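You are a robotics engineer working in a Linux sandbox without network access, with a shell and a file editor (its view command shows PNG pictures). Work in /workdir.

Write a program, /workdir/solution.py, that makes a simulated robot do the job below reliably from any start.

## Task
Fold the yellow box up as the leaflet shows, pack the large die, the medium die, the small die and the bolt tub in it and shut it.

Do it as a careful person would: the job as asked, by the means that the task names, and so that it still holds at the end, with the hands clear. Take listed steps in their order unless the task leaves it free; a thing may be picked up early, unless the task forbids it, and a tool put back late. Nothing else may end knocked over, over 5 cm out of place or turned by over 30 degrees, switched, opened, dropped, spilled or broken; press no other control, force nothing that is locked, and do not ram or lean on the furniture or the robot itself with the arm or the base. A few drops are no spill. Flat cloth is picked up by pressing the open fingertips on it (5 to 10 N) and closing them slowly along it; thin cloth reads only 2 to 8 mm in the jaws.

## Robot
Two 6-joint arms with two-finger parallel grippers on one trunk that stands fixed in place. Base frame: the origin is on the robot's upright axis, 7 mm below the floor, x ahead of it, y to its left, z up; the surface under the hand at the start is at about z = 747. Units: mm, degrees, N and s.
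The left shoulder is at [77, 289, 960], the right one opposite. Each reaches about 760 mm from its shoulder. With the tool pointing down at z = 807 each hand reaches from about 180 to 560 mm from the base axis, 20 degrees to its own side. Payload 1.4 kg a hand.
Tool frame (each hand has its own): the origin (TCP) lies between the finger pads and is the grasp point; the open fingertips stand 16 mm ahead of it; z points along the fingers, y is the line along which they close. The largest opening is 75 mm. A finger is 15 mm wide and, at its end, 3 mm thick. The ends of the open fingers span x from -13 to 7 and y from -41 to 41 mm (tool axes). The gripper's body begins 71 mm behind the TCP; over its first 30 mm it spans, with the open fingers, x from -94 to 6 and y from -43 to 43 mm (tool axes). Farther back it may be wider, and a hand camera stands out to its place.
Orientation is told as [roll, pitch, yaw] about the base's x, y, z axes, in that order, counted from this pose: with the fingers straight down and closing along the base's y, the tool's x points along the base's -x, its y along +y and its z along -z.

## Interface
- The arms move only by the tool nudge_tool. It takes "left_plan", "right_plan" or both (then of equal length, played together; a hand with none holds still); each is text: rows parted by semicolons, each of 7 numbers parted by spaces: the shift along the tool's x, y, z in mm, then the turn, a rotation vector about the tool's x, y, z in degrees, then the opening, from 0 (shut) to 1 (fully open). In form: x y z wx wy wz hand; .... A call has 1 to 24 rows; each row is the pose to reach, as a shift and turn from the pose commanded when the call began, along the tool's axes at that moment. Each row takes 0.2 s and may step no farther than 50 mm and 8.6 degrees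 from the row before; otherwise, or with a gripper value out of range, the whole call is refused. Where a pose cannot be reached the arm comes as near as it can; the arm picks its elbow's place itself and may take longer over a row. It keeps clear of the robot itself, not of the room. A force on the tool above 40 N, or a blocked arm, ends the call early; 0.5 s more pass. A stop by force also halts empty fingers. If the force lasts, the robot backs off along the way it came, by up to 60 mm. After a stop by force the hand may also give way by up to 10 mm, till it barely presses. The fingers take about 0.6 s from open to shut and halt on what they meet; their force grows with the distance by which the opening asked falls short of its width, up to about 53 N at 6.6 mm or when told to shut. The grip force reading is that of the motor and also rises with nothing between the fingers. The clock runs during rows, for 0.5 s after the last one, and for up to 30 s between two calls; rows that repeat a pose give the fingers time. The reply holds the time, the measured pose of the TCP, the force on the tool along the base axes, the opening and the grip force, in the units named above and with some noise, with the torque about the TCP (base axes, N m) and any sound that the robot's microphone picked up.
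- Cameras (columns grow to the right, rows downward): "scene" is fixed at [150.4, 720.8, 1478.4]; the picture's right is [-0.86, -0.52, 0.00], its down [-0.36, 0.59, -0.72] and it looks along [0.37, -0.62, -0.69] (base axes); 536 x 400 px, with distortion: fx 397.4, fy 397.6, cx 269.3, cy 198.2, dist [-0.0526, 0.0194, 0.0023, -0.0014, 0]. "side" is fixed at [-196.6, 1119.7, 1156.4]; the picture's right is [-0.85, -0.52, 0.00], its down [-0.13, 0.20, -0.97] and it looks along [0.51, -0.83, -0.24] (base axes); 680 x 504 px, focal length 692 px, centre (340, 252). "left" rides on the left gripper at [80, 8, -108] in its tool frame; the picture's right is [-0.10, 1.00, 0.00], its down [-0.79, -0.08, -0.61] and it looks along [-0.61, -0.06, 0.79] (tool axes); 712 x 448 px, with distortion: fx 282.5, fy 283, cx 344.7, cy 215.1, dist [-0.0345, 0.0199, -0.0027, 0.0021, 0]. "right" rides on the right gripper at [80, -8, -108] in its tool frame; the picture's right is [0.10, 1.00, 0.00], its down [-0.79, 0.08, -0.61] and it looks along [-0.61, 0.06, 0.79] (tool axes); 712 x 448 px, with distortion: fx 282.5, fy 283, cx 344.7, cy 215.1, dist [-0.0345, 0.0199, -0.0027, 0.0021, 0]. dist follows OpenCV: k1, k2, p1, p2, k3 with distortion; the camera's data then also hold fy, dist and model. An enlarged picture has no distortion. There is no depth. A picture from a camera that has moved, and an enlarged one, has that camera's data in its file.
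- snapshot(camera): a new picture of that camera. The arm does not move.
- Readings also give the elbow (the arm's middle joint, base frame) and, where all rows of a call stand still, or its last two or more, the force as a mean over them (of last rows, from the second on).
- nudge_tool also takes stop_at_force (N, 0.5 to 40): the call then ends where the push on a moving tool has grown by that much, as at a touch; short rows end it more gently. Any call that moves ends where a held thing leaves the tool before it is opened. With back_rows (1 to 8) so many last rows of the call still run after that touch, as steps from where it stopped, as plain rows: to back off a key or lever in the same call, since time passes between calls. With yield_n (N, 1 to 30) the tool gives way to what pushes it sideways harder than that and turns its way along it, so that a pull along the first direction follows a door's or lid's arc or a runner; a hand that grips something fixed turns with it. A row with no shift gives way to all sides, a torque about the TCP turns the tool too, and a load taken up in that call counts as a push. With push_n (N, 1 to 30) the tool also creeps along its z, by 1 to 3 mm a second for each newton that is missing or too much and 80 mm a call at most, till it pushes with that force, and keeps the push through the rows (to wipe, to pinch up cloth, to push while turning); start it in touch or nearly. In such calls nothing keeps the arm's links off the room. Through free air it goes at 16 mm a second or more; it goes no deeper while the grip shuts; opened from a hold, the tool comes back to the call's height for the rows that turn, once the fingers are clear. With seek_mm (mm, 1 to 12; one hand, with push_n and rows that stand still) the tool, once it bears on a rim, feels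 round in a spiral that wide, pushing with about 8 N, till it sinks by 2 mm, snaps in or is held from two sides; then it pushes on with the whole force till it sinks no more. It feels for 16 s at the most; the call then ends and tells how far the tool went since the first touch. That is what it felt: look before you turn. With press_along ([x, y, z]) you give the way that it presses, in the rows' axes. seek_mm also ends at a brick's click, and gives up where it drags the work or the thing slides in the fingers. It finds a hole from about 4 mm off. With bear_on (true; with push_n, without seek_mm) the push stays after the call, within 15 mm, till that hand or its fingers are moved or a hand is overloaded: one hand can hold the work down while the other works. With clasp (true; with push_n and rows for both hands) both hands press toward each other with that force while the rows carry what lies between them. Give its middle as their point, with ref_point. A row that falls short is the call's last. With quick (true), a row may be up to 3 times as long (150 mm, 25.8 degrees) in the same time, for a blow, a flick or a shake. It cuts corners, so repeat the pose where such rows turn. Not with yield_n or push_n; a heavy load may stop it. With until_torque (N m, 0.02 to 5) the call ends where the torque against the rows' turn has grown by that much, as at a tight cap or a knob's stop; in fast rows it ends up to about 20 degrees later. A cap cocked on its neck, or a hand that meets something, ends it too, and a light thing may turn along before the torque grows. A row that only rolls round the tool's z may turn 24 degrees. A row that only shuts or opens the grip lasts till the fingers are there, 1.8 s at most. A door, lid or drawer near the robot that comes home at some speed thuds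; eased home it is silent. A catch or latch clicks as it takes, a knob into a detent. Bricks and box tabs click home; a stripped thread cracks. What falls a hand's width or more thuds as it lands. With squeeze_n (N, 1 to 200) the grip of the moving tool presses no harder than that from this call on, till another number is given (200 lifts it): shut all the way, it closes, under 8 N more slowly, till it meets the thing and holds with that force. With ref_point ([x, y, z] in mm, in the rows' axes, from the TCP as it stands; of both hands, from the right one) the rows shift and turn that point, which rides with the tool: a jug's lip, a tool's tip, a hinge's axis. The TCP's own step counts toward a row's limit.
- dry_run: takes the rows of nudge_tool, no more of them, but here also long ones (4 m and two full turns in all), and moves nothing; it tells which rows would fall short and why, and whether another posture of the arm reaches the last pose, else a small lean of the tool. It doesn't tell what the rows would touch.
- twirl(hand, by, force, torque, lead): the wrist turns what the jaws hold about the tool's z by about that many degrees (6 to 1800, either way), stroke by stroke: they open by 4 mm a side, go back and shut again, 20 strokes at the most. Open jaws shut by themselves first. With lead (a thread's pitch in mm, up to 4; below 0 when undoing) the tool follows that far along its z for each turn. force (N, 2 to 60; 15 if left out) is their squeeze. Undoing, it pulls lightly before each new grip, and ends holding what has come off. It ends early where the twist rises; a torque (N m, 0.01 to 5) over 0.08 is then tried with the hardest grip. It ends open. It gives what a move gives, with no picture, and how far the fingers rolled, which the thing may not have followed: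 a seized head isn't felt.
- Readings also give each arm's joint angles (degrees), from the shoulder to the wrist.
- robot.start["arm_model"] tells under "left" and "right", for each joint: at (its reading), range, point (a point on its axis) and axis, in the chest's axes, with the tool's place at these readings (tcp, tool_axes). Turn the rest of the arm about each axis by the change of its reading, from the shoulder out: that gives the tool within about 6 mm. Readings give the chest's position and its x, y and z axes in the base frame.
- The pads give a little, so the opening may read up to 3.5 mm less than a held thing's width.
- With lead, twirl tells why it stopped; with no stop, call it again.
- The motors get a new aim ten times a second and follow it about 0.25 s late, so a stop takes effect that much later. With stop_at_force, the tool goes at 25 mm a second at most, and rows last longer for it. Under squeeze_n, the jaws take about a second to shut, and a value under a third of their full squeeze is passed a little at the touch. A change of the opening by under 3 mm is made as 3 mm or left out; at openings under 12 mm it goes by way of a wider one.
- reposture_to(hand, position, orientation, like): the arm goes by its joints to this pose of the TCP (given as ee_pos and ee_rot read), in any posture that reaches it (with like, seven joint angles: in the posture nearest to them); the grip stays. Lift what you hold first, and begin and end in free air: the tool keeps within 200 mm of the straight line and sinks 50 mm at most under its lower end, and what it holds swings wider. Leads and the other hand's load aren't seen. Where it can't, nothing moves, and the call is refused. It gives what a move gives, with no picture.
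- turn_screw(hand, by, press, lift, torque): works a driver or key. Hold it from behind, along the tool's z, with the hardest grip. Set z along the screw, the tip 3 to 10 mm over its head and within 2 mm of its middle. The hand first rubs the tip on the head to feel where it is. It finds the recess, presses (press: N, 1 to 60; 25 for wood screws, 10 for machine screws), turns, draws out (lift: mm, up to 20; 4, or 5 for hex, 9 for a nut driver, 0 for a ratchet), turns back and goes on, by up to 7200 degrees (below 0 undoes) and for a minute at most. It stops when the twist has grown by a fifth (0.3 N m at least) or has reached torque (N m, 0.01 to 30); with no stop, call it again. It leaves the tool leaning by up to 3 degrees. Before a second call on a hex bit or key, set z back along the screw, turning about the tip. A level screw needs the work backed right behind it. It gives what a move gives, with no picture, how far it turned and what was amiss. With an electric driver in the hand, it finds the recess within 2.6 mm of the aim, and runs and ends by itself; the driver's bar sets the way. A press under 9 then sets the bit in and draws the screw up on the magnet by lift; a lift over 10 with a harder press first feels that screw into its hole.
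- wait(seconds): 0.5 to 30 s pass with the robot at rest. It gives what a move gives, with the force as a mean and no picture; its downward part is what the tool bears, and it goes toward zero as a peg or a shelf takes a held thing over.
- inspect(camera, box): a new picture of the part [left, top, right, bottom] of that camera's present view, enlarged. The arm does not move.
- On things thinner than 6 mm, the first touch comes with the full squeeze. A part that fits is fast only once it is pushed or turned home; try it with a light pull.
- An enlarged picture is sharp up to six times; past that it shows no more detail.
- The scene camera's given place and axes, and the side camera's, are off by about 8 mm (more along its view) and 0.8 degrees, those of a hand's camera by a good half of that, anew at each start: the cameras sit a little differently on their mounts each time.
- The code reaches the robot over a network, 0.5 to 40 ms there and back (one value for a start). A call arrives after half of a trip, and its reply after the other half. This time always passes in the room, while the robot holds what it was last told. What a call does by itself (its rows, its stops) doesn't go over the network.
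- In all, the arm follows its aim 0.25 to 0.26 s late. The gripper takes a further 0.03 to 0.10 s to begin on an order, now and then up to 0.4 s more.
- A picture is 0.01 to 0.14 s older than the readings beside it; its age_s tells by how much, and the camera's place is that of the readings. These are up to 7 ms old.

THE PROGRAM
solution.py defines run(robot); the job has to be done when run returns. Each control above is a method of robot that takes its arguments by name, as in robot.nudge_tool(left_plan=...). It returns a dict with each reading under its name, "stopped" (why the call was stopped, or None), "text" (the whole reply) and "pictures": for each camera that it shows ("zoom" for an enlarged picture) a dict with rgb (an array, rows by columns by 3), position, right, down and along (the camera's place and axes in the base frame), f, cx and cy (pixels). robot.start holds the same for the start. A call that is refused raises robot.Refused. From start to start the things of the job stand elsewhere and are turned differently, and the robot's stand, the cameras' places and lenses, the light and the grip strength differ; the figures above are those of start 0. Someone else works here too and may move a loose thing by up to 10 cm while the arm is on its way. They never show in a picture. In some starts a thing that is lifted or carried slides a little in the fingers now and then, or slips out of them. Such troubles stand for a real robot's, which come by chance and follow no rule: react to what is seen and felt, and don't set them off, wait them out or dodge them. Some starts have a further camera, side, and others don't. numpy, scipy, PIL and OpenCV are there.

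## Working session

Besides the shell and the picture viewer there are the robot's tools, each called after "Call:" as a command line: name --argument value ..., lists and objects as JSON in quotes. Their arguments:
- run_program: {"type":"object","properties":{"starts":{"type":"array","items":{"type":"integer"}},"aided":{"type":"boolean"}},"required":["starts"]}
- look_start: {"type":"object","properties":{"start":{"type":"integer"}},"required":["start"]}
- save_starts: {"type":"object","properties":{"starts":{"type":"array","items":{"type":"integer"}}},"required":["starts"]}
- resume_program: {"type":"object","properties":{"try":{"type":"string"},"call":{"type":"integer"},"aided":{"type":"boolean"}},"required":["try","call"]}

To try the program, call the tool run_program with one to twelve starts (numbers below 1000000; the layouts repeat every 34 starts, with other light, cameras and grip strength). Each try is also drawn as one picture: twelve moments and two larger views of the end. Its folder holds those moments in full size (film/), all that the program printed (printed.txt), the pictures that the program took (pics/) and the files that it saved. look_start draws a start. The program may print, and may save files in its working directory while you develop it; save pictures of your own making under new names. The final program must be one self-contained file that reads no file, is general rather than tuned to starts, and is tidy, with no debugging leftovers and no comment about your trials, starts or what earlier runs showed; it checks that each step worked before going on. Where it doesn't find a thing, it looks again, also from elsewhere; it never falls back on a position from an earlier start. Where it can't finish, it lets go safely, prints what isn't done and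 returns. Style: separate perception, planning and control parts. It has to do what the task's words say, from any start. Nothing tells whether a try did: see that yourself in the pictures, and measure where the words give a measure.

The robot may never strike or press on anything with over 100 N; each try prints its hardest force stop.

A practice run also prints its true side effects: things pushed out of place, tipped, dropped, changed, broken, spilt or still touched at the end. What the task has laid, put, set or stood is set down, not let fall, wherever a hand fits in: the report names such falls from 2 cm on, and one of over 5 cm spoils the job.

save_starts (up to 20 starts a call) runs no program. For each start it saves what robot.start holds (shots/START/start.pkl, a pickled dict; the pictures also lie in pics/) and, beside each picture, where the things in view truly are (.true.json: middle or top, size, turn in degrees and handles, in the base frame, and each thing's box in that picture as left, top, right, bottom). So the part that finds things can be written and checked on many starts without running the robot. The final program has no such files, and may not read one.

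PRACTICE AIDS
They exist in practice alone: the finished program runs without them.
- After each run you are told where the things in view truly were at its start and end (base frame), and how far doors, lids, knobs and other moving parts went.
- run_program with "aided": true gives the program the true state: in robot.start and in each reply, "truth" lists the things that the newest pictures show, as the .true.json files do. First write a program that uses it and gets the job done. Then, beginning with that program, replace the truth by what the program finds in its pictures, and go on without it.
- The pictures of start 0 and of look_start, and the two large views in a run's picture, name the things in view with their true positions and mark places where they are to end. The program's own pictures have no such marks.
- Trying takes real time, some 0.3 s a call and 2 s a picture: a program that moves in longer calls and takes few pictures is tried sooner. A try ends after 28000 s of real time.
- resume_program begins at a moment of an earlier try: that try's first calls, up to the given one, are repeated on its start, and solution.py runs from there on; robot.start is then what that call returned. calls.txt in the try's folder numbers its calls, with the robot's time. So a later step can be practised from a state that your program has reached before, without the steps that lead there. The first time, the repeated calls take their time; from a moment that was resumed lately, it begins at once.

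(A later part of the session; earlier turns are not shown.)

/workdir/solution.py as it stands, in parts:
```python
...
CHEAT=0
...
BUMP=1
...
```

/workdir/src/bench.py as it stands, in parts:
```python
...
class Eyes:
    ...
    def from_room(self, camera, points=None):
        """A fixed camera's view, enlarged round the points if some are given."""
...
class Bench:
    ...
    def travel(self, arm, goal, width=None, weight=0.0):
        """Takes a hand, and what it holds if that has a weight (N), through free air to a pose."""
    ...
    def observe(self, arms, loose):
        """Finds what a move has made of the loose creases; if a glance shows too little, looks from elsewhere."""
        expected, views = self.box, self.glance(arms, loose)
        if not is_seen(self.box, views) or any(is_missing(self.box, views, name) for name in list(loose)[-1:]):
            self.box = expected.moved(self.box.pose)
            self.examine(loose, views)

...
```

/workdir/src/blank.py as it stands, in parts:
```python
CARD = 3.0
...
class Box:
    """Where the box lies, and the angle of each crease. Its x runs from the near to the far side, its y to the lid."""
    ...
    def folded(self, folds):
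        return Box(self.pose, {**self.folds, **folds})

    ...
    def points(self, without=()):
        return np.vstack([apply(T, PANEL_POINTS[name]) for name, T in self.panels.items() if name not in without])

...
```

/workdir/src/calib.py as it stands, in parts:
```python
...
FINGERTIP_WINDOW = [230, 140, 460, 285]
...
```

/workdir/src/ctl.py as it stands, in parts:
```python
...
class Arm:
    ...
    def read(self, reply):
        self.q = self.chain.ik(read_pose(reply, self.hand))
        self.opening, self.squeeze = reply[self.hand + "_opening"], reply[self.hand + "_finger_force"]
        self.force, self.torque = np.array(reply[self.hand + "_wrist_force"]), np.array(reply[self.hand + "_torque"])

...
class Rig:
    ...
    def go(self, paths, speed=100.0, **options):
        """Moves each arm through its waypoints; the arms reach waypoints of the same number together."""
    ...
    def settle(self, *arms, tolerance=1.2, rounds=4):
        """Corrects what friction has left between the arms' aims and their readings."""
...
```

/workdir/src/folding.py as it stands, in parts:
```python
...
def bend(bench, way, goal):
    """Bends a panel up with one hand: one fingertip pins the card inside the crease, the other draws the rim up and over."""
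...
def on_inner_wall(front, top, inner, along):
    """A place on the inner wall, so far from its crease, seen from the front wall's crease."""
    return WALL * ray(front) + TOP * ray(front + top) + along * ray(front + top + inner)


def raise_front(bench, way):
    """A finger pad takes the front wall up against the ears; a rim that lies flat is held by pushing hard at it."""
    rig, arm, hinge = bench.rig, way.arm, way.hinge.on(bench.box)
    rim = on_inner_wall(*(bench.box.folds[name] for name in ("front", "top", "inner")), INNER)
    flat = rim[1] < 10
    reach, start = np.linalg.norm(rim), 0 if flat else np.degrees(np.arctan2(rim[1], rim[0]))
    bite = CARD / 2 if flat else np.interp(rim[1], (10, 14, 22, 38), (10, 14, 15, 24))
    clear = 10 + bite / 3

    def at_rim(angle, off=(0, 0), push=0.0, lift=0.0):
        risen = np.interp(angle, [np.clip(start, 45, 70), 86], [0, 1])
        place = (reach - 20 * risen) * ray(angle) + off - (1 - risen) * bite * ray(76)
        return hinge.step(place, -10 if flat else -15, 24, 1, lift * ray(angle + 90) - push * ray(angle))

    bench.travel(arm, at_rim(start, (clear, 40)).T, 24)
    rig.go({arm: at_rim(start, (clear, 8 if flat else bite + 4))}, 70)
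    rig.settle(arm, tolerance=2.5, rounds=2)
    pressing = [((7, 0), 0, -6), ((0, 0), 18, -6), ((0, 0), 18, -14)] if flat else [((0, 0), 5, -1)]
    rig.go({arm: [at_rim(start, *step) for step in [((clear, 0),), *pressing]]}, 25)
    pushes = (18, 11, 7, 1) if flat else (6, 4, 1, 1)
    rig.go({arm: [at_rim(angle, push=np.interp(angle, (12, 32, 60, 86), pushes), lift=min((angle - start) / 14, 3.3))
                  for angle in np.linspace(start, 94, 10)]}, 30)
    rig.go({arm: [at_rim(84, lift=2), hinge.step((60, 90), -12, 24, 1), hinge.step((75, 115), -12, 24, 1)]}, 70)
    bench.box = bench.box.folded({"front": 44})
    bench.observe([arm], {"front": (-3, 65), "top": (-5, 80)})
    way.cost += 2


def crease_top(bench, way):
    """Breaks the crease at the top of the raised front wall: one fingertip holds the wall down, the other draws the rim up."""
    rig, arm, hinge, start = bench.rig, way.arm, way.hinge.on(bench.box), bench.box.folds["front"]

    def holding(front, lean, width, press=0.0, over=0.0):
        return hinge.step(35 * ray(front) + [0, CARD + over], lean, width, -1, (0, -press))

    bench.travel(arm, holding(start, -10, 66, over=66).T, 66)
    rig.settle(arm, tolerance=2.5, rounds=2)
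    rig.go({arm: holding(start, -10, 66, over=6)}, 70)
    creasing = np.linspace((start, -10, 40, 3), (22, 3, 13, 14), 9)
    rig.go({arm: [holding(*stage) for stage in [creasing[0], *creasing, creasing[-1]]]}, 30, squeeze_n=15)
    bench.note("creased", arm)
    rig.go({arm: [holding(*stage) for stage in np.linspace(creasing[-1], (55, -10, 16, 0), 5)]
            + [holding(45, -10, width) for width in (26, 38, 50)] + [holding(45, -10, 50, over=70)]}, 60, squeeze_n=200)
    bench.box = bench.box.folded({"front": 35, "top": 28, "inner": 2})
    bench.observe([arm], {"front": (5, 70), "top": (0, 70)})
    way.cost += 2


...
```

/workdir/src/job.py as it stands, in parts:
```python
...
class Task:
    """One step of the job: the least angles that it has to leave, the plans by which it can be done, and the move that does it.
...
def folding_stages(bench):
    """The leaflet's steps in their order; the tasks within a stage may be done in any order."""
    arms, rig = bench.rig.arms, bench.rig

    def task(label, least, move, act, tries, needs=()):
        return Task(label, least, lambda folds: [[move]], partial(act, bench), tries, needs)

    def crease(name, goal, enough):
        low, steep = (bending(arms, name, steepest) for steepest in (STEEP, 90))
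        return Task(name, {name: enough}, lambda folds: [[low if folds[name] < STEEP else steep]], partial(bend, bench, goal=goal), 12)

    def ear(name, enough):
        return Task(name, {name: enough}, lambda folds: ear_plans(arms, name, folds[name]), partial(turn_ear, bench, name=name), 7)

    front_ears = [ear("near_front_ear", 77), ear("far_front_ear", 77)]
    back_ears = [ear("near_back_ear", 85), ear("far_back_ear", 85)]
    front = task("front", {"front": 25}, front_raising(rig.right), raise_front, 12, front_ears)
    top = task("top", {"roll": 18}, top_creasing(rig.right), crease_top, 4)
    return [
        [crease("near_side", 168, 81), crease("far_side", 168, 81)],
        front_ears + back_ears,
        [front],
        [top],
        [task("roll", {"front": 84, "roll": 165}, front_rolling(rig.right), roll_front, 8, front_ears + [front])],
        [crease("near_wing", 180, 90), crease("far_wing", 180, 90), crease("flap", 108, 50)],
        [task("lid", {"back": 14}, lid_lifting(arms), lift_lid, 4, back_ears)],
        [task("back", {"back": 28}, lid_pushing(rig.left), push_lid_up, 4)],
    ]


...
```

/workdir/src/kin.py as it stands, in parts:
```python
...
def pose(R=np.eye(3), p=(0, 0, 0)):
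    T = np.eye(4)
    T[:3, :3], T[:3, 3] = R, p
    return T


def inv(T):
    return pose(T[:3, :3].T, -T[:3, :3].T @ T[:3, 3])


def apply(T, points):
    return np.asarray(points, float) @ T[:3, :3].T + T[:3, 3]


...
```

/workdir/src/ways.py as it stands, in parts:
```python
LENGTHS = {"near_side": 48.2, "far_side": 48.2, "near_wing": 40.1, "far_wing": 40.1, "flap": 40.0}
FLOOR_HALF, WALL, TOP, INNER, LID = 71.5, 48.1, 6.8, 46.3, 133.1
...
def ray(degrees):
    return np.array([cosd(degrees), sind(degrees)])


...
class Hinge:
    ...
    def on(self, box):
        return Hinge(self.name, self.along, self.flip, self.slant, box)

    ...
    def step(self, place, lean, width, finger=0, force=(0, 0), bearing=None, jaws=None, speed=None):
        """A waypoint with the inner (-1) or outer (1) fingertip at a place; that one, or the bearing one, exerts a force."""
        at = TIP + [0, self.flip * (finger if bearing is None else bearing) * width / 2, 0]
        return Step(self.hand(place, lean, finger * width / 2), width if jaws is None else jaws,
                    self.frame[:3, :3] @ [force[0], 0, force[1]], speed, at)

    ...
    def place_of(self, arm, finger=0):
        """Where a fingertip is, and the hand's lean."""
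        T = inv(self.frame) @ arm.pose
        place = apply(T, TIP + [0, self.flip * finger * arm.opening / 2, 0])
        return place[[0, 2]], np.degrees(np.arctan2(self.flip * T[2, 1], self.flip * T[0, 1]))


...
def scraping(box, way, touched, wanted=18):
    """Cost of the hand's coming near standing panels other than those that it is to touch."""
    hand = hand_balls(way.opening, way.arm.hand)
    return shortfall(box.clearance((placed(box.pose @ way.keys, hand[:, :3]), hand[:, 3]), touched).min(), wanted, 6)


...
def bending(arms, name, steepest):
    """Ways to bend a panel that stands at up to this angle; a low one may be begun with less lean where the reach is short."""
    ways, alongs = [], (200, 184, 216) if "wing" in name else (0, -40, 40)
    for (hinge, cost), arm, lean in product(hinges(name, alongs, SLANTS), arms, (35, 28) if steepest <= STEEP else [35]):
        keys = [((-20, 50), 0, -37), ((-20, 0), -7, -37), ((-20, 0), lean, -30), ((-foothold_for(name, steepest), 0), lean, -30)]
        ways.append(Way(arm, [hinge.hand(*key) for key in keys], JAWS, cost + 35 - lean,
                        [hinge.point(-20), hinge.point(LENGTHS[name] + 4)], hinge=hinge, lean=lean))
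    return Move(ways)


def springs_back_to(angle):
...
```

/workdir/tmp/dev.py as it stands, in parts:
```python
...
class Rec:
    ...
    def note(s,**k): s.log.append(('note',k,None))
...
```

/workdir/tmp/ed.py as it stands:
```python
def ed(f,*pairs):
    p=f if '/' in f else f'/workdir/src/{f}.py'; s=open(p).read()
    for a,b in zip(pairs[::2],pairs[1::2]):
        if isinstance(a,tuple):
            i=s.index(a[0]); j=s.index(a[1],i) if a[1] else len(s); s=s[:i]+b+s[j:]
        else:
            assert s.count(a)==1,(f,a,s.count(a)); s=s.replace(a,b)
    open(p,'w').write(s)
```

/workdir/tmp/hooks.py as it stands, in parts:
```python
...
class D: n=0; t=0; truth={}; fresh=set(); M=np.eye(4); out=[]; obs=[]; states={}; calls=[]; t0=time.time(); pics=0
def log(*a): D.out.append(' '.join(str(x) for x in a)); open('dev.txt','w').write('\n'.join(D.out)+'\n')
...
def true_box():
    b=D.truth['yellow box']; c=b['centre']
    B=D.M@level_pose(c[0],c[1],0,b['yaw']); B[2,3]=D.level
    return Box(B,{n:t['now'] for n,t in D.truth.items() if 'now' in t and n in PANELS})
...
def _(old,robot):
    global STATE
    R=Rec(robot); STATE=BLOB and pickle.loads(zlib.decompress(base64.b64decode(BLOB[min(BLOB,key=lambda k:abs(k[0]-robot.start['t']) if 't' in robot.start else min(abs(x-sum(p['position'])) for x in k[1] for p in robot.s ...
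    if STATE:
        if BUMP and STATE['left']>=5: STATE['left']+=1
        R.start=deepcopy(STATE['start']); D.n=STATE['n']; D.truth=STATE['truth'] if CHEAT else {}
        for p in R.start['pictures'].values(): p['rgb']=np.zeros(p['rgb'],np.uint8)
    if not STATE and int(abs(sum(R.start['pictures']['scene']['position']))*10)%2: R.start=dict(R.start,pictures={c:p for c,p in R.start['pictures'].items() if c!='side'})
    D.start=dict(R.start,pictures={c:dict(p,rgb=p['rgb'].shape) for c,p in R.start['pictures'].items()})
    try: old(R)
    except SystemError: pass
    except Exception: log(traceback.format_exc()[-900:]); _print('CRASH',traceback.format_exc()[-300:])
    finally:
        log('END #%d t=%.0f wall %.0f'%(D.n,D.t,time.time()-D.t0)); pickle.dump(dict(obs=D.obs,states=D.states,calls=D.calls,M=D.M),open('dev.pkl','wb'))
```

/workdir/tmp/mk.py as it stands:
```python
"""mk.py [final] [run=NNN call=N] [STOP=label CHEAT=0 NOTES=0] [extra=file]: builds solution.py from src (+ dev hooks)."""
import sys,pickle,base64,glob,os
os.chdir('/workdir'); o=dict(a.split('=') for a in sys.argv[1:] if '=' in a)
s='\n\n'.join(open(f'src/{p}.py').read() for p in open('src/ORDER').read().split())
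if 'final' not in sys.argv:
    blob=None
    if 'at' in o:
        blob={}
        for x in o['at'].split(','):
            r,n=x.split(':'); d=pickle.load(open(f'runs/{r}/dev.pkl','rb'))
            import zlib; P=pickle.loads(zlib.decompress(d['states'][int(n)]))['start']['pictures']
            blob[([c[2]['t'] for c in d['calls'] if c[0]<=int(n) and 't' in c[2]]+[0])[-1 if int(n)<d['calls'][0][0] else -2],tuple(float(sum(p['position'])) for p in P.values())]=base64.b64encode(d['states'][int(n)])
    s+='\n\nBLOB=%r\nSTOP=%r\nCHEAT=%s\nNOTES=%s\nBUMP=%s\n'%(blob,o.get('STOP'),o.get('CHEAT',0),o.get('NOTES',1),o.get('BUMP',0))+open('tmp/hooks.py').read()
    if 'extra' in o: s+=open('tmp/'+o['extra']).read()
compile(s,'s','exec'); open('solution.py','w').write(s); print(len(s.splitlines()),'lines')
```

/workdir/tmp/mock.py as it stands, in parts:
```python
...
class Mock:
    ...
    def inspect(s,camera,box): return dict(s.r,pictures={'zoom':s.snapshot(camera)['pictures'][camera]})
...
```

```bash
cd /workdir && cat > tmp/e.py <<'E'
exec(open('tmp/ed.py').read())
ed('ways','"flap": 40.0}','"flap": 40.0, "top": 53.1}',
'''(200, 184, 216) if "wing" in name else (0, -40, 40)''','''(200, 184, 216) if "wing" in name else (0, -16, 16) if name == "top" else (0, -40, 40)''',
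'''hinge=hinge, lean=lean))
''','''hinge=hinge, lean=lean))
        if name == "top":
            ways[-1].cost += scraping(Box(np.eye(4), {"near_side": 82, "far_side": 82}), ways[-1], ["near_front_ear", "far_front_ear"])
''')
ed('folding','''def raise_front(''','''def lift_rim(bench, way):
    """Bends the end of the flat front wall up a little, so that a finger can get under its rim."""
    bench.box = bench.box.folded({"top": bench.box.folds["roll"], "inner": 0})
    bend(bench, way, 85)


def raise_front(''')
ed('job','''        [front],
''','''        [task("rim", {"roll": 13}, bending(arms, "top", 20), lift_rim, 4)],
        [front],
''')
E
python tmp/e.py; sed -i "s/STATE\['left'\]+=1/STATE['left']+=BUMP/" tmp/hooks.py; python tmp/mk.py at=135_start82:428,135_start84:371,135_start81:331 STOP=near_wing BUMP=2
```

```text
2674 lines
```

Call:
resume_program --try "135_start81" --call 331 --aided true

```text
start 81: the program ran to its end; ended at 1225 s after 209 calls; force stops 0; side effects: none; picture: runs/139_start81/film.png
truly, at the start (base frame, mm): yellow box middle [417.0, 155.0, 733.0], turned 13.0 degrees; large die middle [668.0, -132.0, 748.0], turned 3.0 degrees; yellow box inside top [417.0, 157.0, 734.0], turned 13.0 degrees; medium die middle [345.0, -42.0, 746.0], turned -28.0 degrees; small die middle [493.0, -58.0, 745.0], turned 35.0 degrees; bolt tub middle [525.0, -204.0, 747.0], turned 76.0 degrees; yellow box left side middle [310.0, 130.0, 733.0], turned to 0.0 degrees (shut 90.0, open 0.0); yellow box left front ear middle [331.0, 36.0, 733.0], turned to -0.0 degrees (shut 90.0, open 0.0); yellow box left back ear middle [288.0, 223.0, 733.0], turned to 0.0 degrees (shut 90.0, open 0.0); yellow box front wall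 middle [439.0, 62.0, 733.0], turned to -0.0 degrees (shut 90.0, open 0.0); yellow box wall top middle [445.0, 35.0, 733.0], turned to -0.0 degrees (shut 90.0, open 0.0); yellow box back wall middle [396.0, 249.0, 733.0], turned to -0.0 degrees (shut 90.0, open 0.0); yellow box left lid wing middle [278.0, 317.0, 733.0], turned to 0.0 degrees (shut 90.0, open 0.0); yellow box inner wall middle [451.0, 9.0, 733.0], turned to 0.0 degrees (shut 90.0, open 0.0); yellow box lid middle [376.0, 337.0, 733.0], turned to -0.0 degrees (shut 90.0, open 0.0); yellow box right side middle [525.0, 180.0, 733.0], turned to 0.0 degrees (shut 90.0, open 0.0)
truly, at the end (base frame, mm): yellow box middle [400.0, 96.0, 733.0], turned -12.0 degrees; large die middle [668.0, -132.0, 748.0], turned 3.0 degrees; yellow box inside top [400.0, 98.0, 735.0], turned -12.0 degrees; medium die middle [345.0, -42.0, 746.0], turned -28.0 degrees; small die middle [433.0, -117.0, 745.0], turned 33.0 degrees; bolt tub middle [525.0, -204.0, 747.0], turned 76.0 degrees; yellow box wall top middle [386.0, 29.0, 781.0], turned to 87.7 degrees (shut 90.0, open 0.0); yellow box left back ear middle [355.0, 175.0, 757.0], turned to 90.4 degrees (shut 90.0, open 0.0); yellow box inner wall middle [386.0, 33.0, 758.0], turned to 91.4 degrees (shut 90.0, open 0.0); yellow box front wall middle [385.0, 26.0, 757.0], turned to 89.4 degrees (shut 90.0, open 0.0); yellow box back wall middle [420.0, 190.0, 733.0], turned to 0.0 degrees (shut 90.0, open 0.0); yellow box left front ear middle [329.0, 41.0, 757.0], turned to 89.6 degrees (shut 90.0, open 0.0); yellow box right front ear middle [442.0, 17.0, 757.0], turned to 89.6 degrees (shut 90.0, open 0.0); yellow box right back ear middle [472.0, 150.0, 757.0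], turned to 91.1 degrees (shut 90.0, open 0.0); yellow box left side middle [315.0, 114.0, 757.0], turned to 89.2 degrees (shut 90.0, open 0.0); yellow box right side middle [485.0, 78.0, 757.0], turned to 89.2 degrees (shut 90.0, open 0.0)
truly, parts that move: yellow box left side turns from 90 (shut) to 0 (open) degrees: 0 at the start, 0 to 90.4 on the way, 89.2 at the end; yellow box left front ear turns from 90 (shut) to 0 (open) degrees: -0 at the start, -5.4 to 163.3 on the way, 89.6 at the end; yellow box left back ear turns from 90 (shut) to 0 (open) degrees: 0 at the start, -5.4 to 165 on the way, 90.4 at the end; yellow box front wall turns from 90 (shut) to 0 (open) degrees: -0 at the start, -5.1 to 94.9 on the way, 89.4 at the end; yellow box wall top turns from 90 (shut) to 0 (open) degrees: -0 at the start, -0.3 to 97.4 on the way, 87.7 at the end; yellow box back wall turns from 90 (shut) to 0 (open) degrees: -0 at the start, -1.9 to 1.4 on the way, 0 at the end; yellow box left lid wing turns from 90 (shut) to 0 (open) degrees: 0 at the start, 0 to 0 on the way, 0 at the end; yellow box inner wall turns from 90 (shut) to 0 (open) degrees: 0 at the start, -1 to 105.3 on the way, 91.4 at the end
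Trying again: left hand out of reach, approached as far as the arm can row 8 (row 8: the arm would meet the robot's body; sh
```

```bash
cd /workdir && cat runs/139*/dev.txt | grep -v find# | cut -c1-170
```

```text
  see#332 (386,205,-20)  agree 0.96/220 moved 5/0
#332 t=739/276 rim l (-16, -1, 0) 
  see#348 (384,202,-20) roll=1 agree 0.98/508
#348 t=782/312 rim l (0, -1, 10) 
  see#362 (385,201,-20) roll=3 agree 0.98/517
#362 t=812/343 rim l (-16, -1, 10) 
   [372]  stopped in row 24 (left hand): the held thing left the tool; the comma
  see#376 (384,202,-20) roll=12 agree 0.98/514
#376 t=844/370 rim l (0, -1, 20) 
PRINT #382 Trying again: left hand out of reach, approached as far as the arm can row 8 (row 8: the arm would meet the robot's body; short by 3.0 mm and 1.0 degrees)
  see#394 (384,202,-20)  agree 0.99/662
  examined#394 top=11 ns=69 nfe=85 nbe=91 fs=83 ffe=76 fbe=90
#406 t=904 carry l to (415,180,10)
  see#414 (416,182,10)  agree 0.94/492
#422 t=953/484 far_front_ear l (1, 48, 164.0) pin [ -55. -152.] tilt 30
  see#427 (416,181,10)  agree 0.92/231 TRUE top=3 inner=-0 SEEN top=9 inner=-2
  see#437 (429,178,6) ffe=82 agree 0.94/486 moved 13/5 tilt 1
#438 t=997/527 front r (0, -1, 20) pin [ 0. 42.] tilt 20
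  see#444 (428,179,6)  agree 0.94/248
  see#454 (429,179,6) front=40 roll=19 agree 0.94/397
#466 t=1064 carry r to (400,100,-10)
  see#479 (400,99,-11)  agree 0.95/421
#479 t=1089/623 roll r (0, -1, 0) pin [ 0. 42.] tilt 20
  see#485 (400,99,-11)  agree 0.94/251
   rolling#494 tip [ -3.5 -70.1  46.7] dev [-3.5 -8.3  2. ] op 38.5 front=95 top=59 inner=13 ns=79 nfe=119 fs=79 ffe=119
  see#498 (400,99,-11) front=53 roll=83 agree 0.79/312 TRUE top=30 inner=3 ns=79 SEEN top=42 inner=41 ns=70
  see#508 (401,99,-11) front=51 roll=33 agree 0.92/927
  examined#508 front=51 top=24 inner=9 ns=79 nfe=86 nbe=90 fs=79 ffe=85 fbe=90
#508 t=1151/690 roll r (0, -1, 0) pin [ 0. 42.] tilt 20
  see#514 (401,98,-11)  agree 0.97/255
   rolling#519 tip [ -4.2 -73.9   7.5] dev [ -4.2 -12.  -36.9] op 38.6 front=90 top=97 inner=60 fs=90
   pinched#524 tip [ -3.9 -69.7  18.4] dev [-3.9 -0.6  0.9] op 8.8 front=90 top=75 inner=105 fs=89
   [529] click, click 
   pinched#529 tip [ -4.6 -71.2   8.1] dev [-4.6 -2.1 -9.4] op 8.9 front=90 top=86 inner=95 fs=89
   pinched#534 tip [ -5.4 -71.6   7.7] dev [-5.4 -2.4 -9.8] op 8.9 front=90 top=90 inner=91 fs=89
  see#539 (402,96,-12)  agree 0.95/344
END #540 t=1225 wall 778
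```

```bash
cd /workdir && cat > tmp/x1.py <<'E'

def raise_front(bench, way):
    rig, arm, hinge = bench.rig, way.arm, way.hinge.on(bench.box)
    reach=101.2
    def at_rim(angle, off=(0, 0), push=0.0, lift=0.0,lean=-10):
        place = reach * ray(angle) + off - 1.5 * ray(76)
        return hinge.step(place, lean, 24, 1, lift * ray(angle + 90) - push * ray(angle))
    def nt(tag):
        D.fresh.clear(); bench.eyes.from_room('scene',bench.box.points()); F=true_box().folds; p,l=hinge.place_of(arm,1); f=hinge.frame[:3,:3].T@arm.force
        r=on_inner_wall(F['front'],F['top'],F['inner'],INNER); sh=apply(inv(bench.box.pose),true_box().pose[:3,3])
        log('  %s#%d tip (%.0f,%.0f) l%.0f F%.0f,%.0f | %.1f %.1f %.1f rim (%.0f,%.0f) box %.0f,%.0f'%(tag,D.n,*p,l,f[0],f[2],F['front'],F['top'],F['inner'],*r,*sh[:2]))
    for push,lean in((18,-10),(11,-10),(11,-20)):
        bench.travel(arm, at_rim(0, (10, 40),lean=lean).T, 24)
        rig.go({arm: at_rim(0, (10, 8),lean=lean)}, 70)
        rig.settle(arm, tolerance=2.5, rounds=2)
        rig.go({arm: [at_rim(0, *step,lean=lean) for step in [((10, 0),0,0),((7, 0), 0, -6), ((0, 0), push, -6), ((0, 0), push, -14)]]}, 25); nt('pressed %d %d'%(push,lean))
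        for a in (0,4,8,13,20):
            rig.go({arm: at_rim(a,push=push*np.interp(a,(12,32),(1,.6)),lift=min(a/14,3.3),lean=lean)},30); nt('a%d'%a)
        rig.go({arm:[hinge.step((115,45),lean,24,1),hinge.step((110,70),lean,24,1)]},50); nt('off')
    raise SystemError
lift_rim=lambda b,w:None
E
python tmp/mk.py at=135_start81:331 BUMP=1 extra=x1.py
```

```text
2695 lines
```

Call:
resume_program --try "135_start81" --call 331 --aided true

```text
start 81: the program ran to its end; ended at 830 s after 74 calls; force stops 0; side effects: die box is still touched; picture: runs/140_start81/film.png
truly, at the start (base frame, mm): yellow box middle [417.0, 155.0, 733.0], turned 13.0 degrees; large die middle [668.0, -132.0, 748.0], turned 3.0 degrees; yellow box inside top [417.0, 157.0, 734.0], turned 13.0 degrees; medium die middle [345.0, -42.0, 746.0], turned -28.0 degrees; small die middle [493.0, -58.0, 745.0], turned 35.0 degrees; bolt tub middle [525.0, -204.0, 747.0], turned 76.0 degrees; yellow box left side middle [310.0, 130.0, 733.0], turned to 0.0 degrees (shut 90.0, open 0.0); yellow box left front ear middle [331.0, 36.0, 733.0], turned to -0.0 degrees (shut 90.0, open 0.0); yellow box left back ear middle [288.0, 223.0, 733.0], turned to 0.0 degrees (shut 90.0, open 0.0); yellow box front wall middle [439.0, 62.0, 733.0], turned to -0.0 degrees (shut 90.0, open 0.0); yellow box wall top middle [445.0, 35.0, 733.0], turned to -0.0 degrees (shut 90.0, open 0.0); yellow box back wall middle [396.0, 249.0, 733.0], turned to -0.0 degrees (shut 90.0, open 0.0); yellow box left lid wing middle [278.0, 317.0, 733.0], turned to 0.0 degrees (shut 90.0, open 0.0); yellow box inner wall middle [451.0, 9.0, 733.0], turned to 0.0 degrees (shut 90.0, open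 0.0); yellow box lid middle [376.0, 337.0, 733.0], turned to -0.0 degrees (shut 90.0, open 0.0); yellow box right side middle [525.0, 180.0, 733.0], turned to 0.0 degrees (shut 90.0, open 0.0)
truly, at the end (base frame, mm): yellow box middle [384.0, 205.0, 733.0], turned -20.0 degrees; large die middle [668.0, -132.0, 748.0], turned 3.0 degrees; yellow box inside top [385.0, 206.0, 734.0], turned -20.0 degrees; medium die middle [345.0, -42.0, 746.0], turned -28.0 degrees; small die middle [493.0, -58.0, 745.0], turned 35.0 degrees; bolt tub middle [525.0, -204.0, 747.0], turned 76.0 degrees; yellow box back wall middle [417.0, 294.0, 733.0], turned to 0.0 degrees (shut 90.0, open 0.0); yellow box right back ear middle [468.0, 246.0, 761.0], turned to 91.2 degrees (shut 90.0, open 0.0); yellow box left back ear middle [342.0, 293.0, 765.0], turned to 90.6 degrees (shut 90.0, open 0.0); yellow box inner wall middle [332.0, 64.0, 733.0], turned to 0.2 degrees (shut 90.0, open 0.0); yellow box wall top middle [341.0, 89.0, 733.0], turned to -0.0 degrees (shut 90.0, open 0.0); yellow box right side middle [469.0, 173.0, 757.0], turned to 80.3 degrees (shut 90.0, open 0.0); yellow box left side middle [295.0, 238.0, 756.0], turned to 69.2 degrees (shut 90.0, open 0.0); yellow box front wall middle [351.0, 115.0, 733.0], turned to 0.0 degrees (shut 90.0, open 0.0); yellow box lid middle [449.0, 379.0, 733.0], turned to -0.0 degrees (shut 90.0, open 0.0); yellow box left front ear middle [296.0, 162.0, 766.0], turned to 85.5 degrees (shut 90.0, open 0.0)
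truly, parts that move: yellow box left side turns from 90 (shut) to 0 (open) degrees: 0 at the start, 0 to 69.2 on the way, 69.2 at the end; yellow box left front ear turns from 90 (shut) to 0 (open) degrees: -0 at the start, -0 to 85.7 on the way, 85.5 at the end; yellow box left back ear turns from 90 (shut) to 0 (open) degrees: 0 at the start, 0 to 90.7 on the way, 90.6 at the end; yellow box front wall turns from 90 (shut) to 0 (open) degrees: -0 at the start, -0 to 9.1 on the way, 0 at the end; yellow box wall top turns from 90 (shut) to 0 (open) degrees: -0 at the start, -0.1 to 9.7 on the way, -0 at the end; yellow box back wall turns from 90 (shut) to 0 (open) degrees: -0 at the start, -0.7 to -0 on the way, 0 at the end; yellow box left lid wing turns from 90 (shut) to 0 (open) degrees: 0 at the start, 0 to 0 on the way, 0 at the end; yellow box inner wall turns from 90 (shut) to 0 (open) degrees: 0 at the start, 0 to 9 on the way, 0.2 at the end
```

```bash
cd /workdir && cat runs/140*/dev.txt | grep -v find# | cut -c1-170
```

```text
  see#332 (386,205,-20)  agree 0.96/219 moved 5/0
#332 t=739/2 far_front_ear l (1, 24, 164.0) pin [   0. -152.] tilt 30
  see#337 (386,205,-20)  agree 0.96/231
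  see#346 (386,206,-20) ffe=84 agree 0.97/508
#347 t=772/39 front r (0, 1, 0) pin [ 0. 42.] tilt 20
  see#352 (386,206,-20)  agree 0.97/255
  pressed 18 -10#357 tip (98,0) l-10 F19,12 | 0.0 -0.1 0.1 rim (101,-0) box 1,-0
  a0#359 tip (96,3) l-11 F19,-0 | 0.6 -0.1 0.1 rim (101,1) box 1,-0
  a4#361 tip (96,5) l-11 F13,-4 | 1.0 -0.1 0.1 rim (101,2) box 1,-0
  a8#363 tip (96,10) l-11 F13,-4 | 2.7 1.7 1.3 rim (101,7) box 1,-0
  a13#365 tip (95,19) l-11 F12,-3 | 3.4 6.6 6.1 rim (99,17) box 1,-0
  a20#367 tip (93,29) l-10 F11,-3 | 6.4 9.7 9.0 rim (96,27) box 1,-0
  off#369 tip (112,68) l-10 F-1,-3 | 0.2 -0.1 0.0 rim (101,0) box 1,-0
  pressed 11 -10#375 tip (99,-1) l-10 F13,14 | 0.1 -0.1 0.0 rim (101,0) box 1,-0
  a0#377 tip (98,1) l-10 F13,3 | 0.1 -0.1 0.0 rim (101,0) box 1,-0
  a4#379 tip (98,3) l-10 F6,-4 | 0.5 -0.1 0.0 rim (101,1) box 1,-0
  a8#381 tip (97,10) l-10 F7,-3 | 3.2 1.8 1.4 rim (101,8) box 1,-0
  a13#383 tip (97,18) l-10 F8,-3 | 5.2 3.9 3.4 rim (100,15) box 1,-0
  a20#385 tip (95,28) l-10 F6,-4 | 8.9 6.9 6.1 rim (97,27) box 1,-0
  off#387 tip (112,67) l-9 F0,-3 | 0.0 0.0 0.2 rim (101,0) box 1,-0
  pressed 11 -20#393 tip (100,-0) l-20 F14,16 | 0.0 -0.0 -0.0 rim (101,0) box 1,-0
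  a0#395 tip (98,1) l-20 F12,5 | 0.0 -0.0 -0.0 rim (101,0) box 1,-0
  a4#397 tip (98,5) l-20 F7,-4 | 1.2 -0.0 -0.0 rim (101,2) box 1,-0
  a8#399 tip (98,11) l-20 F8,-3 | 3.0 1.9 1.6 rim (101,8) box 1,-0
  a13#401 tip (97,19) l-20 F8,-4 | 5.5 4.4 3.9 rim (100,17) box 1,-0
  a20#403 tip (94,30) l-20 F7,-4 | 9.1 7.3 6.5 rim (97,28) box 1,-0
  off#405 tip (112,69) l-19 F1,-3 | 0.0 -0.0 0.2 rim (101,0) box 1,-0
END #405 t=830 wall 119
```

```bash
cd /workdir && python - <<'E'
s=open('tmp/x1.py').read()
i=s.index("    for push,lean in"); j=s.index("    raise SystemError")
s=s[:i]+'''    for push,lean,groups in((18,-10,[(0,10.4,20.9)]),(18,-10,[(0,10.4,20.9),(26,),(31,),(36,),(42,),(52,)])):
        bench.travel(arm, at_rim(0, (10, 40),lean=lean).T, 24)
        rig.go({arm: at_rim(0, (10, 8),lean=lean)}, 70)
        rig.settle(arm, tolerance=2.5, rounds=2)
        rig.go({arm: [at_rim(0, *step,lean=lean) for step in [((10, 0),0,0),((7, 0), 0, -6), ((0, 0), push, -6), ((0, 0), push, -14)]]}, 25); nt('pressed %d %d'%(push,lean))
        for g in groups:
            rig.go({arm: [at_rim(a,push=np.interp(a,(12,32,60),(18,11,7)),lift=min(a/14,3.3),lean=lean) for a in g]},30); nt('a%d'%g[-1])
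            if g[-1]<30: rig.robot.inspect(camera='right',box=FINGERTIP_WINDOW)
        rig.go({arm:[hinge.step((115,45),lean,24,1),hinge.step((110,70),lean,24,1)]},50); nt('off')
'''+s[j:]
s=s.replace("lift_rim=lambda b,w:None","Task.done=lambda self,folds: self.label!='front'")
open('tmp/x1.py','w').write(s)
E
python tmp/mk.py at=135_start81:331 BUMP=1 extra=x1.py
```

```text
2696 lines
```

Call:
resume_program --try "135_start81" --call 331 --aided true

```text
start 81: the program ran to its end; ended at 795 s after 41 calls; force stops 0; side effects: die box is still touched; picture: runs/141_start81/film.png
truly, at the start (base frame, mm): yellow box middle [417.0, 155.0, 733.0], turned 13.0 degrees; large die middle [668.0, -132.0, 748.0], turned 3.0 degrees; yellow box inside top [417.0, 157.0, 734.0], turned 13.0 degrees; medium die middle [345.0, -42.0, 746.0], turned -28.0 degrees; small die middle [493.0, -58.0, 745.0], turned 35.0 degrees; bolt tub middle [525.0, -204.0, 747.0], turned 76.0 degrees; yellow box left side middle [310.0, 130.0, 733.0], turned to 0.0 degrees (shut 90.0, open 0.0); yellow box left front ear middle [331.0, 36.0, 733.0], turned to -0.0 degrees (shut 90.0, open 0.0); yellow box left back ear middle [288.0, 223.0, 733.0], turned to 0.0 degrees (shut 90.0, open 0.0); yellow box front wall middle [439.0, 62.0, 733.0], turned to -0.0 degrees (shut 90.0, open 0.0); yellow box wall top middle [445.0, 35.0, 733.0], turned to -0.0 degrees (shut 90.0, open 0.0); yellow box back wall middle [396.0, 249.0, 733.0], turned to -0.0 degrees (shut 90.0, open 0.0); yellow box left lid wing middle [278.0, 317.0, 733.0], turned to 0.0 degrees (shut 90.0, open 0.0); yellow box inner wall middle [451.0, 9.0, 733.0], turned to 0.0 degrees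 (shut 90.0, open 0.0); yellow box lid middle [376.0, 337.0, 733.0], turned to -0.0 degrees (shut 90.0, open 0.0); yellow box right side middle [525.0, 180.0, 733.0], turned to 0.0 degrees (shut 90.0, open 0.0)
truly, at the end (base frame, mm): yellow box middle [384.0, 204.0, 733.0], turned -20.0 degrees; large die middle [668.0, -132.0, 748.0], turned 3.0 degrees; yellow box inside top [385.0, 206.0, 734.0], turned -20.0 degrees; medium die middle [345.0, -42.0, 746.0], turned -28.0 degrees; small die middle [493.0, -58.0, 745.0], turned 35.0 degrees; bolt tub middle [525.0, -204.0, 747.0], turned 76.0 degrees; yellow box back wall middle [417.0, 294.0, 733.0], turned to 0.0 degrees (shut 90.0, open 0.0); yellow box right back ear middle [468.0, 246.0, 761.0], turned to 91.2 degrees (shut 90.0, open 0.0); yellow box left back ear middle [342.0, 292.0, 765.0], turned to 90.6 degrees (shut 90.0, open 0.0); yellow box inner wall middle [332.0, 64.0, 733.0], turned to -0.0 degrees (shut 90.0, open 0.0); yellow box wall top middle [341.0, 89.0, 733.0], turned to -0.2 degrees (shut 90.0, open 0.0); yellow box right side middle [469.0, 173.0, 757.0], turned to 79.9 degrees (shut 90.0, open 0.0); yellow box left side middle [295.0, 237.0, 756.0], turned to 69.2 degrees (shut 90.0, open 0.0); yellow box front wall middle [351.0, 115.0, 733.0], turned to 0.4 degrees (shut 90.0, open 0.0); yellow box right front ear middle [417.0, 112.0, 762.0], turned to 76.2 degrees (shut 90.0, open 0.0); yellow box left front ear middle [296.0, 162.0, 766.0], turned to 85.7 degrees (shut 90.0, open 0.0)
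truly, parts that move: yellow box left side turns from 90 (shut) to 0 (open) degrees: 0 at the start, 0 to 69.2 on the way, 69.2 at the end; yellow box left front ear turns from 90 (shut) to 0 (open) degrees: -0 at the start, -0 to 85.7 on the way, 85.7 at the end; yellow box left back ear turns from 90 (shut) to 0 (open) degrees: 0 at the start, 0 to 90.7 on the way, 90.6 at the end; yellow box front wall turns from 90 (shut) to 0 (open) degrees: -0 at the start, -0 to 9.4 on the way, 0.4 at the end; yellow box wall top turns from 90 (shut) to 0 (open) degrees: -0 at the start, -0.2 to 12.6 on the way, -0.2 at the end; yellow box back wall turns from 90 (shut) to 0 (open) degrees: -0 at the start, -0.3 to -0 on the way, 0 at the end; yellow box left lid wing turns from 90 (shut) to 0 (open) degrees: 0 at the start, 0 to 0 on the way, 0 at the end; yellow box inner wall turns from 90 (shut) to 0 (open) degrees: 0 at the start, 0 to 11.7 on the way, -0 at the end
```

```bash
cd /workdir && cat runs/141*/dev.txt | grep -v find# | cut -c1-170
```

```text
  see#332 (386,205,-20)  agree 0.96/219 moved 5/0
#332 t=739/2 front r (0, 1, 0) pin [ 0. 42.] tilt 20
  see#338 (386,205,-20)  agree 0.95/251
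  pressed 18 -10#345 tip (97,-0) l-11 F18,14 | 0.0 -0.1 0.1 rim (101,-0) box 1,0
  a20#347 tip (92,31) l-11 F13,-2 | 6.3 11.0 10.4 rim (95,29) box 1,0
  off#350 tip (109,67) l-10 F-1,-2 | 0.3 -0.1 0.0 rim (101,0) box 1,0
  pressed 18 -10#356 tip (98,-0) l-11 F18,12 | 0.1 -0.1 0.0 rim (101,0) box 1,0
  a20#358 tip (92,31) l-10 F11,-2 | 6.7 10.6 9.9 rim (95,29) box 1,0
  a26#361 tip (89,38) l-10 F8,-2 | 9.4 12.6 11.7 rim (92,36) box 1,0
  a31#364 tip (37,70) l-20 F-0,-2 | 0.4 -0.2 -0.0 rim (101,1) box 1,0
  a36#366 tip (30,77) l-21 F4,-1 | 0.4 -0.2 -0.0 rim (101,1) box 1,0
  a42#368 tip (31,79) l-19 F7,0 | 0.4 -0.2 -0.0 rim (101,1) box 1,0
  a52#370 tip (28,83) l-17 F7,-1 | 0.4 -0.2 -0.0 rim (101,1) box 1,0
  off#372 tip (113,66) l-9 F1,-3 | 0.4 -0.2 -0.0 rim (101,1) box 1,-1
END #372 t=795 wall 67
```

```bash
cd /workdir && cat > tmp/e.py <<'E'
exec(open('tmp/ed.py').read())
ed('ways','"flap": 40.0, "top": 53.1}','"flap": 40.0}',
'''(200, 184, 216) if "wing" in name else (0, -16, 16) if name == "top" else (0, -40, 40)''','''(200, 184, 216) if "wing" in name else (0, -40, 40)''',
'''        if name == "top":
            ways[-1].cost += scraping(Box(np.eye(4), {"near_side": 82, "far_side": 82}), ways[-1], ["near_front_ear", "far_front_ear"])
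''','')
ed('job','''        [task("rim", {"roll": 13}, bending(arms, "top", 20), lift_rim, 4)],
''','')
ed('folding',('def lift_rim(','def crease_top('),'''def pry_rim(bench, arm, hinge):
    """A fingertip pushes hard along the flat inner wall and lifts its rim, till the crease at the wall's top keeps it off the table."""
    def at_rim(angle, push=0.0, lift=0.0, off=(0, 0)):
        place = on_inner_wall(0, angle, 0, INNER) - CARD / 2 * ray(angle + 90) + off
        return hinge.step(place, -10, 24, 1, lift * ray(angle + 90) - push * ray(angle))

    rig = bench.rig
    bench.travel(arm, at_rim(0, off=(10, 40)).T, 24)
    rig.go({arm: at_rim(0, off=(10, 8))}, 70)
    rig.settle(arm, tolerance=2.5, rounds=2)
    rig.go({arm: [at_rim(0, off=(10, 0)), at_rim(0, 0, -6, (7, 0)), at_rim(0, 18, -6), at_rim(0, 18, -14)]}, 25)
    rig.go({arm: [at_rim(angle, 18, min(angle / 10, 4)) for angle in np.linspace(0, 64, 7)]}, 30)
    bench.note("pried", arm)
    rig.go({arm: [at_rim(48, 10), at_rim(40, off=(10, 12)), hinge.step((75, 115), -12, 24, 1)]}, 60)
    bench.box = bench.box.folded({"front": 0, "top": 24, "inner": 0})


def lift_rim(bench, arm, hinge, rim):
    """A finger pad under the raised rim takes the front wall up against the ears."""
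    reach, start = np.linalg.norm(rim), np.degrees(np.arctan2(rim[1], rim[0]))
    bite = np.interp(rim[1], (10, 14, 22, 38), (10, 14, 15, 24))
    rig, clear = bench.rig, 10 + bite / 3

    def at_rim(angle, push=0.0, lift=0.0, off=(0, 0)):
        risen = np.interp(angle, [np.clip(start, 45, 70), 86], [0, 1])
        place = (reach - 20 * risen) * ray(angle) + off - (1 - risen) * bite * ray(76)
        return hinge.step(place, -15, 24, 1, lift * ray(angle + 90) - push * ray(angle))

    bench.travel(arm, at_rim(start, off=(clear, 40)).T, 24)
    rig.go({arm: at_rim(start, off=(clear, bite + 4))}, 70)
    rig.settle(arm, tolerance=2.5, rounds=2)
    rig.go({arm: [at_rim(start, off=(clear, 0)), at_rim(start, 5, -1)]}, 25)
    rig.go({arm: [at_rim(angle, np.interp(angle, (12, 32, 60), (6, 4, 1)), min((angle - start) / 14, 3.3))
                  for angle in np.linspace(start, 94, 10)]}, 30)
    rig.go({arm: [at_rim(84, lift=2), hinge.step((60, 90), -12, 24, 1), hinge.step((75, 115), -12, 24, 1)]}, 70)
    bench.box = bench.box.folded({"front": 44})


def raise_front(bench, way):
    """Creases the front wall so that it stays half up; a rim that lies flat is first pried off the table."""
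    arm, hinge = way.arm, way.hinge.on(bench.box)
    rim = on_inner_wall(*(bench.box.folds[name] for name in ("front", "top", "inner")), INNER)
    if rim[1] < 10:
        pry_rim(bench, arm, hinge)
    else:
        lift_rim(bench, arm, hinge, rim)
    bench.observe([arm], {"front": (-3, 65), "top": (-5, 80)})
    way.cost += 1


''')
E
python tmp/e.py
python tmp/mk.py at=135_start82:428,135_start84:371,135_start81:331 STOP=near_wing BUMP=1
```

```text
2687 lines
```

Call:
resume_program --try "135_start81" --call 331 --aided true

```text
start 81: the program ran to its end; ended at 1151 s after 206 calls; force stops 0; side effects: none; picture: runs/142_start81/film.png
truly, at the start (base frame, mm): yellow box middle [417.0, 155.0, 733.0], turned 13.0 degrees; large die middle [668.0, -132.0, 748.0], turned 3.0 degrees; yellow box inside top [417.0, 157.0, 734.0], turned 13.0 degrees; medium die middle [345.0, -42.0, 746.0], turned -28.0 degrees; small die middle [493.0, -58.0, 745.0], turned 35.0 degrees; bolt tub middle [525.0, -204.0, 747.0], turned 76.0 degrees; yellow box left side middle [310.0, 130.0, 733.0], turned to 0.0 degrees (shut 90.0, open 0.0); yellow box left front ear middle [331.0, 36.0, 733.0], turned to -0.0 degrees (shut 90.0, open 0.0); yellow box left back ear middle [288.0, 223.0, 733.0], turned to 0.0 degrees (shut 90.0, open 0.0); yellow box front wall middle [439.0, 62.0, 733.0], turned to -0.0 degrees (shut 90.0, open 0.0); yellow box wall top middle [445.0, 35.0, 733.0], turned to -0.0 degrees (shut 90.0, open 0.0); yellow box back wall middle [396.0, 249.0, 733.0], turned to -0.0 degrees (shut 90.0, open 0.0); yellow box left lid wing middle [278.0, 317.0, 733.0], turned to 0.0 degrees (shut 90.0, open 0.0); yellow box inner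 wall middle [451.0, 9.0, 733.0], turned to 0.0 degrees (shut 90.0, open 0.0); yellow box lid middle [376.0, 337.0, 733.0], turned to -0.0 degrees (shut 90.0, open 0.0); yellow box right side middle [525.0, 180.0, 733.0], turned to 0.0 degrees (shut 90.0, open 0.0)
truly, at the end (base frame, mm): yellow box middle [386.0, 202.0, 733.0], turned -22.0 degrees; large die middle [668.0, -132.0, 748.0], turned 3.0 degrees; yellow box inside top [386.0, 203.0, 735.0], turned -22.0 degrees; medium die middle [345.0, -42.0, 746.0], turned -28.0 degrees; small die middle [493.0, -58.0, 745.0], turned 35.0 degrees; bolt tub middle [525.0, -204.0, 747.0], turned 76.0 degrees; yellow box left lid wing middle [362.0, 415.0, 733.0], turned to 0.0 degrees (shut 90.0, open 0.0); caddy middle [483.0, 678.0, 744.0], turned -91.0 degrees; yellow box lid flap middle [486.0, 455.0, 733.0], turned to 0.3 degrees (shut 90.0, open 0.0); yellow box lid middle [454.0, 375.0, 733.0], turned to -0.0 degrees (shut 90.0, open 0.0); yellow box left back ear middle [346.0, 291.0, 765.0], turned to 90.5 degrees (shut 90.0, open 0.0)
truly, parts that move: yellow box left side turns from 90 (shut) to 0 (open) degrees: 0 at the start, 0 to 69.2 on the way, 69.2 at the end; yellow box left front ear turns from 90 (shut) to 0 (open) degrees: -0 at the start, -0 to 85.7 on the way, 85.5 at the end; yellow box left back ear turns from 90 (shut) to 0 (open) degrees: 0 at the start, 0 to 90.7 on the way, 90.5 at the end; yellow box front wall turns from 90 (shut) to 0 (open) degrees: -0 at the start, -0 to 7.2 on the way, 0 at the end; yellow box wall top turns from 90 (shut) to 0 (open) degrees: -0 at the start, -0.1 to 4.8 on the way, 0.5 at the end; yellow box back wall turns from 90 (shut) to 0 (open)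 degrees: -0 at the start, -1.1 to -0 on the way, 0 at the end; yellow box left lid wing turns from 90 (shut) to 0 (open) degrees: 0 at the start, 0 to 0 on the way, 0 at the end; yellow box inner wall turns from 90 (shut) to 0 (open) degrees: 0 at the start, 0 to 4.6 on the way, 0.6 at the end
Not done: the front does not fold
```

```bash
cd /workdir && cat runs/142*/dev.txt | grep -v find# | cut -c1-170
```

```text
  see#332 (386,205,-20)  agree 0.97/221 moved 5/0
#332 t=739/2 far_front_ear l (1, 24, 164.0) pin [   0. -152.] tilt 30
  see#337 (386,205,-20)  agree 0.96/231
  see#345 (386,206,-20) ffe=83 agree 0.94/489
  see#353 (386,205,-20) ffe=86 agree 0.94/1141
  examined#353 ns=68 nfe=85 nbe=91 fs=80 ffe=86 fbe=91
#353 t=788/63 front r (0, 1, 0) pin [ 0. 42.] tilt 20
  see#358 (386,205,-20)  agree 0.94/248
   pried#365 tip [  -5.7 -157.1   15.1] dev [ -5.7 -24.7 -35.5] op 24.6 front=3 top=4 inner=4
  see#369 (386,205,-20) front=-1 roll=-0 agree 0.96/373
#370 t=830/109 front r (-15, 1, 0) pin [ 0. 42.] tilt 10
  see#375 (386,205,-20)  agree 0.96/314
   pried#381 tip [ -20.5 -157.3   14.3] dev [ -5.5 -24.8 -36.3] op 23.8 front=3 top=4 inner=4 ffe=86
  see#385 (386,205,-20) front=-1 roll=2 agree 0.97/436
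#386 t=863/149 front r (0, 1, 10) pin [ 0. 42.] tilt 20
  see#391 (386,205,-20)  agree 0.97/253
   pried#395 tip [  -4.1 -157.6   16.1] dev [ -4.1 -25.2 -35.6] op 23.6 front=3 top=4 inner=4
  see#399 (386,205,-20) front=-1 roll=-0 agree 0.96/401
#400 t=887/178 front r (15, 1, 10) pin [ 0. 42.] tilt 20
  see#404 (386,205,-20)  agree 0.96/250
   pried#408 tip [   8.9 -157.9   15.3] dev [ -6.1 -25.5 -36.4] op 23.6 front=3 top=4 inner=4
  see#412 (386,205,-21) front=-1 roll=-1 agree 0.97/436
#413 t=908/205 front r (-15, 1, -10) pin [ 0. 42.] tilt 20
  see#417 (386,205,-21)  agree 0.94/246
   pried#423 tip [ -17.4 -157.1   16.6] dev [ -2.4 -24.7 -35.1] op 23.8 front=3 top=5 inner=5
  see#427 (386,205,-21) front=-0 roll=1 agree 0.97/403
#428 t=932/235 front r (15, 1, 0) pin [ 0. 42.] tilt 20
  see#432 (386,205,-21)  agree 0.96/252
   pried#436 tip [  11.6 -157.3   15.3] dev [ -3.4 -24.9 -35.3] op 23.8 front=3 top=5 inner=4
  see#440 (386,205,-21) front=-1 roll=6 agree 0.97/394 TRUE top=0 inner=1 SEEN top=3 inner=2
#441 t=954/263 front r (0, -1, 10) pin [ 0. 42.] tilt 20
  see#445 (386,204,-21)  agree 0.96/246 TRUE top=0 inner=1 SEEN top=3 inner=2
   pried#450 tip [  -2.5 -157.5   15.1] dev [ -2.5 -25.1 -36.6] op 23.6 front=3 nfe=86
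  see#454 (387,204,-21) front=-0 roll=-0 agree 0.96/341
#455 t=982/299 front r (0, 1, -10) pin [ 0. 15.] tilt 30
  see#460 (386,204,-21)  agree 0.95/281
   pried#466 tip [  -2.4 -157.1   16.4] dev [ -2.4 -24.7 -35.3] op 24.2 front=3 inner=4
  see#470 (386,204,-21) front=-1 roll=4 agree 0.97/396
#471 t=1020/342 front r (0, 1, 0) pin [ 0. 42.] tilt 20
  see#475 (387,204,-21)  agree 0.95/246
   pried#481 tip [  -2.8 -157.1   14.7] dev [ -2.8 -24.7 -35.9] op 24.2 front=3 top=4
  see#485 (386,203,-21) front=-1 roll=-2 agree 0.96/372
#486 t=1047/375 front r (-15, -1, 0) pin [ 0. 42.] tilt 20
  see#490 (387,203,-21)  agree 0.94/250
   pried#495 tip [ -17.3 -157.7   13.8] dev [ -2.3 -25.3 -36.8] op 24.2 front=3 top=4 inner=4
  see#499 (387,203,-21) front=-1 roll=0 agree 0.95/371
#500 t=1075/410 front r (15, -1, 10) pin [ 0. 42.] tilt 20
  see#504 (387,203,-21)  agree 0.94/212
   pried#510 tip [  12.9 -157.3   14.5] dev [ -2.1 -24.9 -37.1] op 24.2 front=3 inner=4 ns=69 ffe=86
  see#514 (387,202,-21) front=-2 roll=3 agree 0.97/401
#515 t=1099/442 front r (15, 1, -10) pin [ 0. 15.] tilt 30
  see#520 (387,202,-21)  agree 0.96/260
   pried#526 tip [  11.3 -157.4   14.9] dev [ -3.7 -25.  -36.8] op 23.6 front=3 inner=4 ns=69 ffe=86
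  see#530 (387,203,-21) front=-1 roll=2 agree 0.98/355
PRINT #531 Not done: the front does not fold
END #537 t=1151 wall 494
```

```bash
cd /workdir && cat > tmp/e.py <<'E'
exec(open('tmp/ed.py').read())
ed('folding',('''    rig.go({arm: [at_rim(angle, 18, min(angle / 10, 4))''','''    bench.box = bench.box.folded({"front": 0, "top": 24'''),'''    angle, lift = 0.0, 3.0
    for _ in range(16):
        rig.go({arm: at_rim(angle + 8, 18, lift)}, 30)
        x, z = hinge.place_of(arm, 1)[0] - [WALL, 0]
        former, angle = angle, np.degrees(np.arctan2(z, x))
        bench.note("pried %.0f %.0f" % (angle, lift), arm)
        lift += angle < former + 6
        if angle > 56 or np.hypot(x, z) < 36:
            break
    rig.go({arm: [arm.pose, hinge.step((WALL + x + 15, 70), -10, 24, 1), hinge.step((75, 115), -12, 24, 1)]}, 60)
''')
E
python tmp/e.py; cat > tmp/x2.py <<'E'

_done=Task.done
Task.done=lambda self,folds: 'ear' in self.label or _done(self,folds)
E
python tmp/mk.py at=135_start82:428,135_start84:371,135_start81:331 STOP=near_wing BUMP=1 extra=x2.py
```

```text
2697 lines
```

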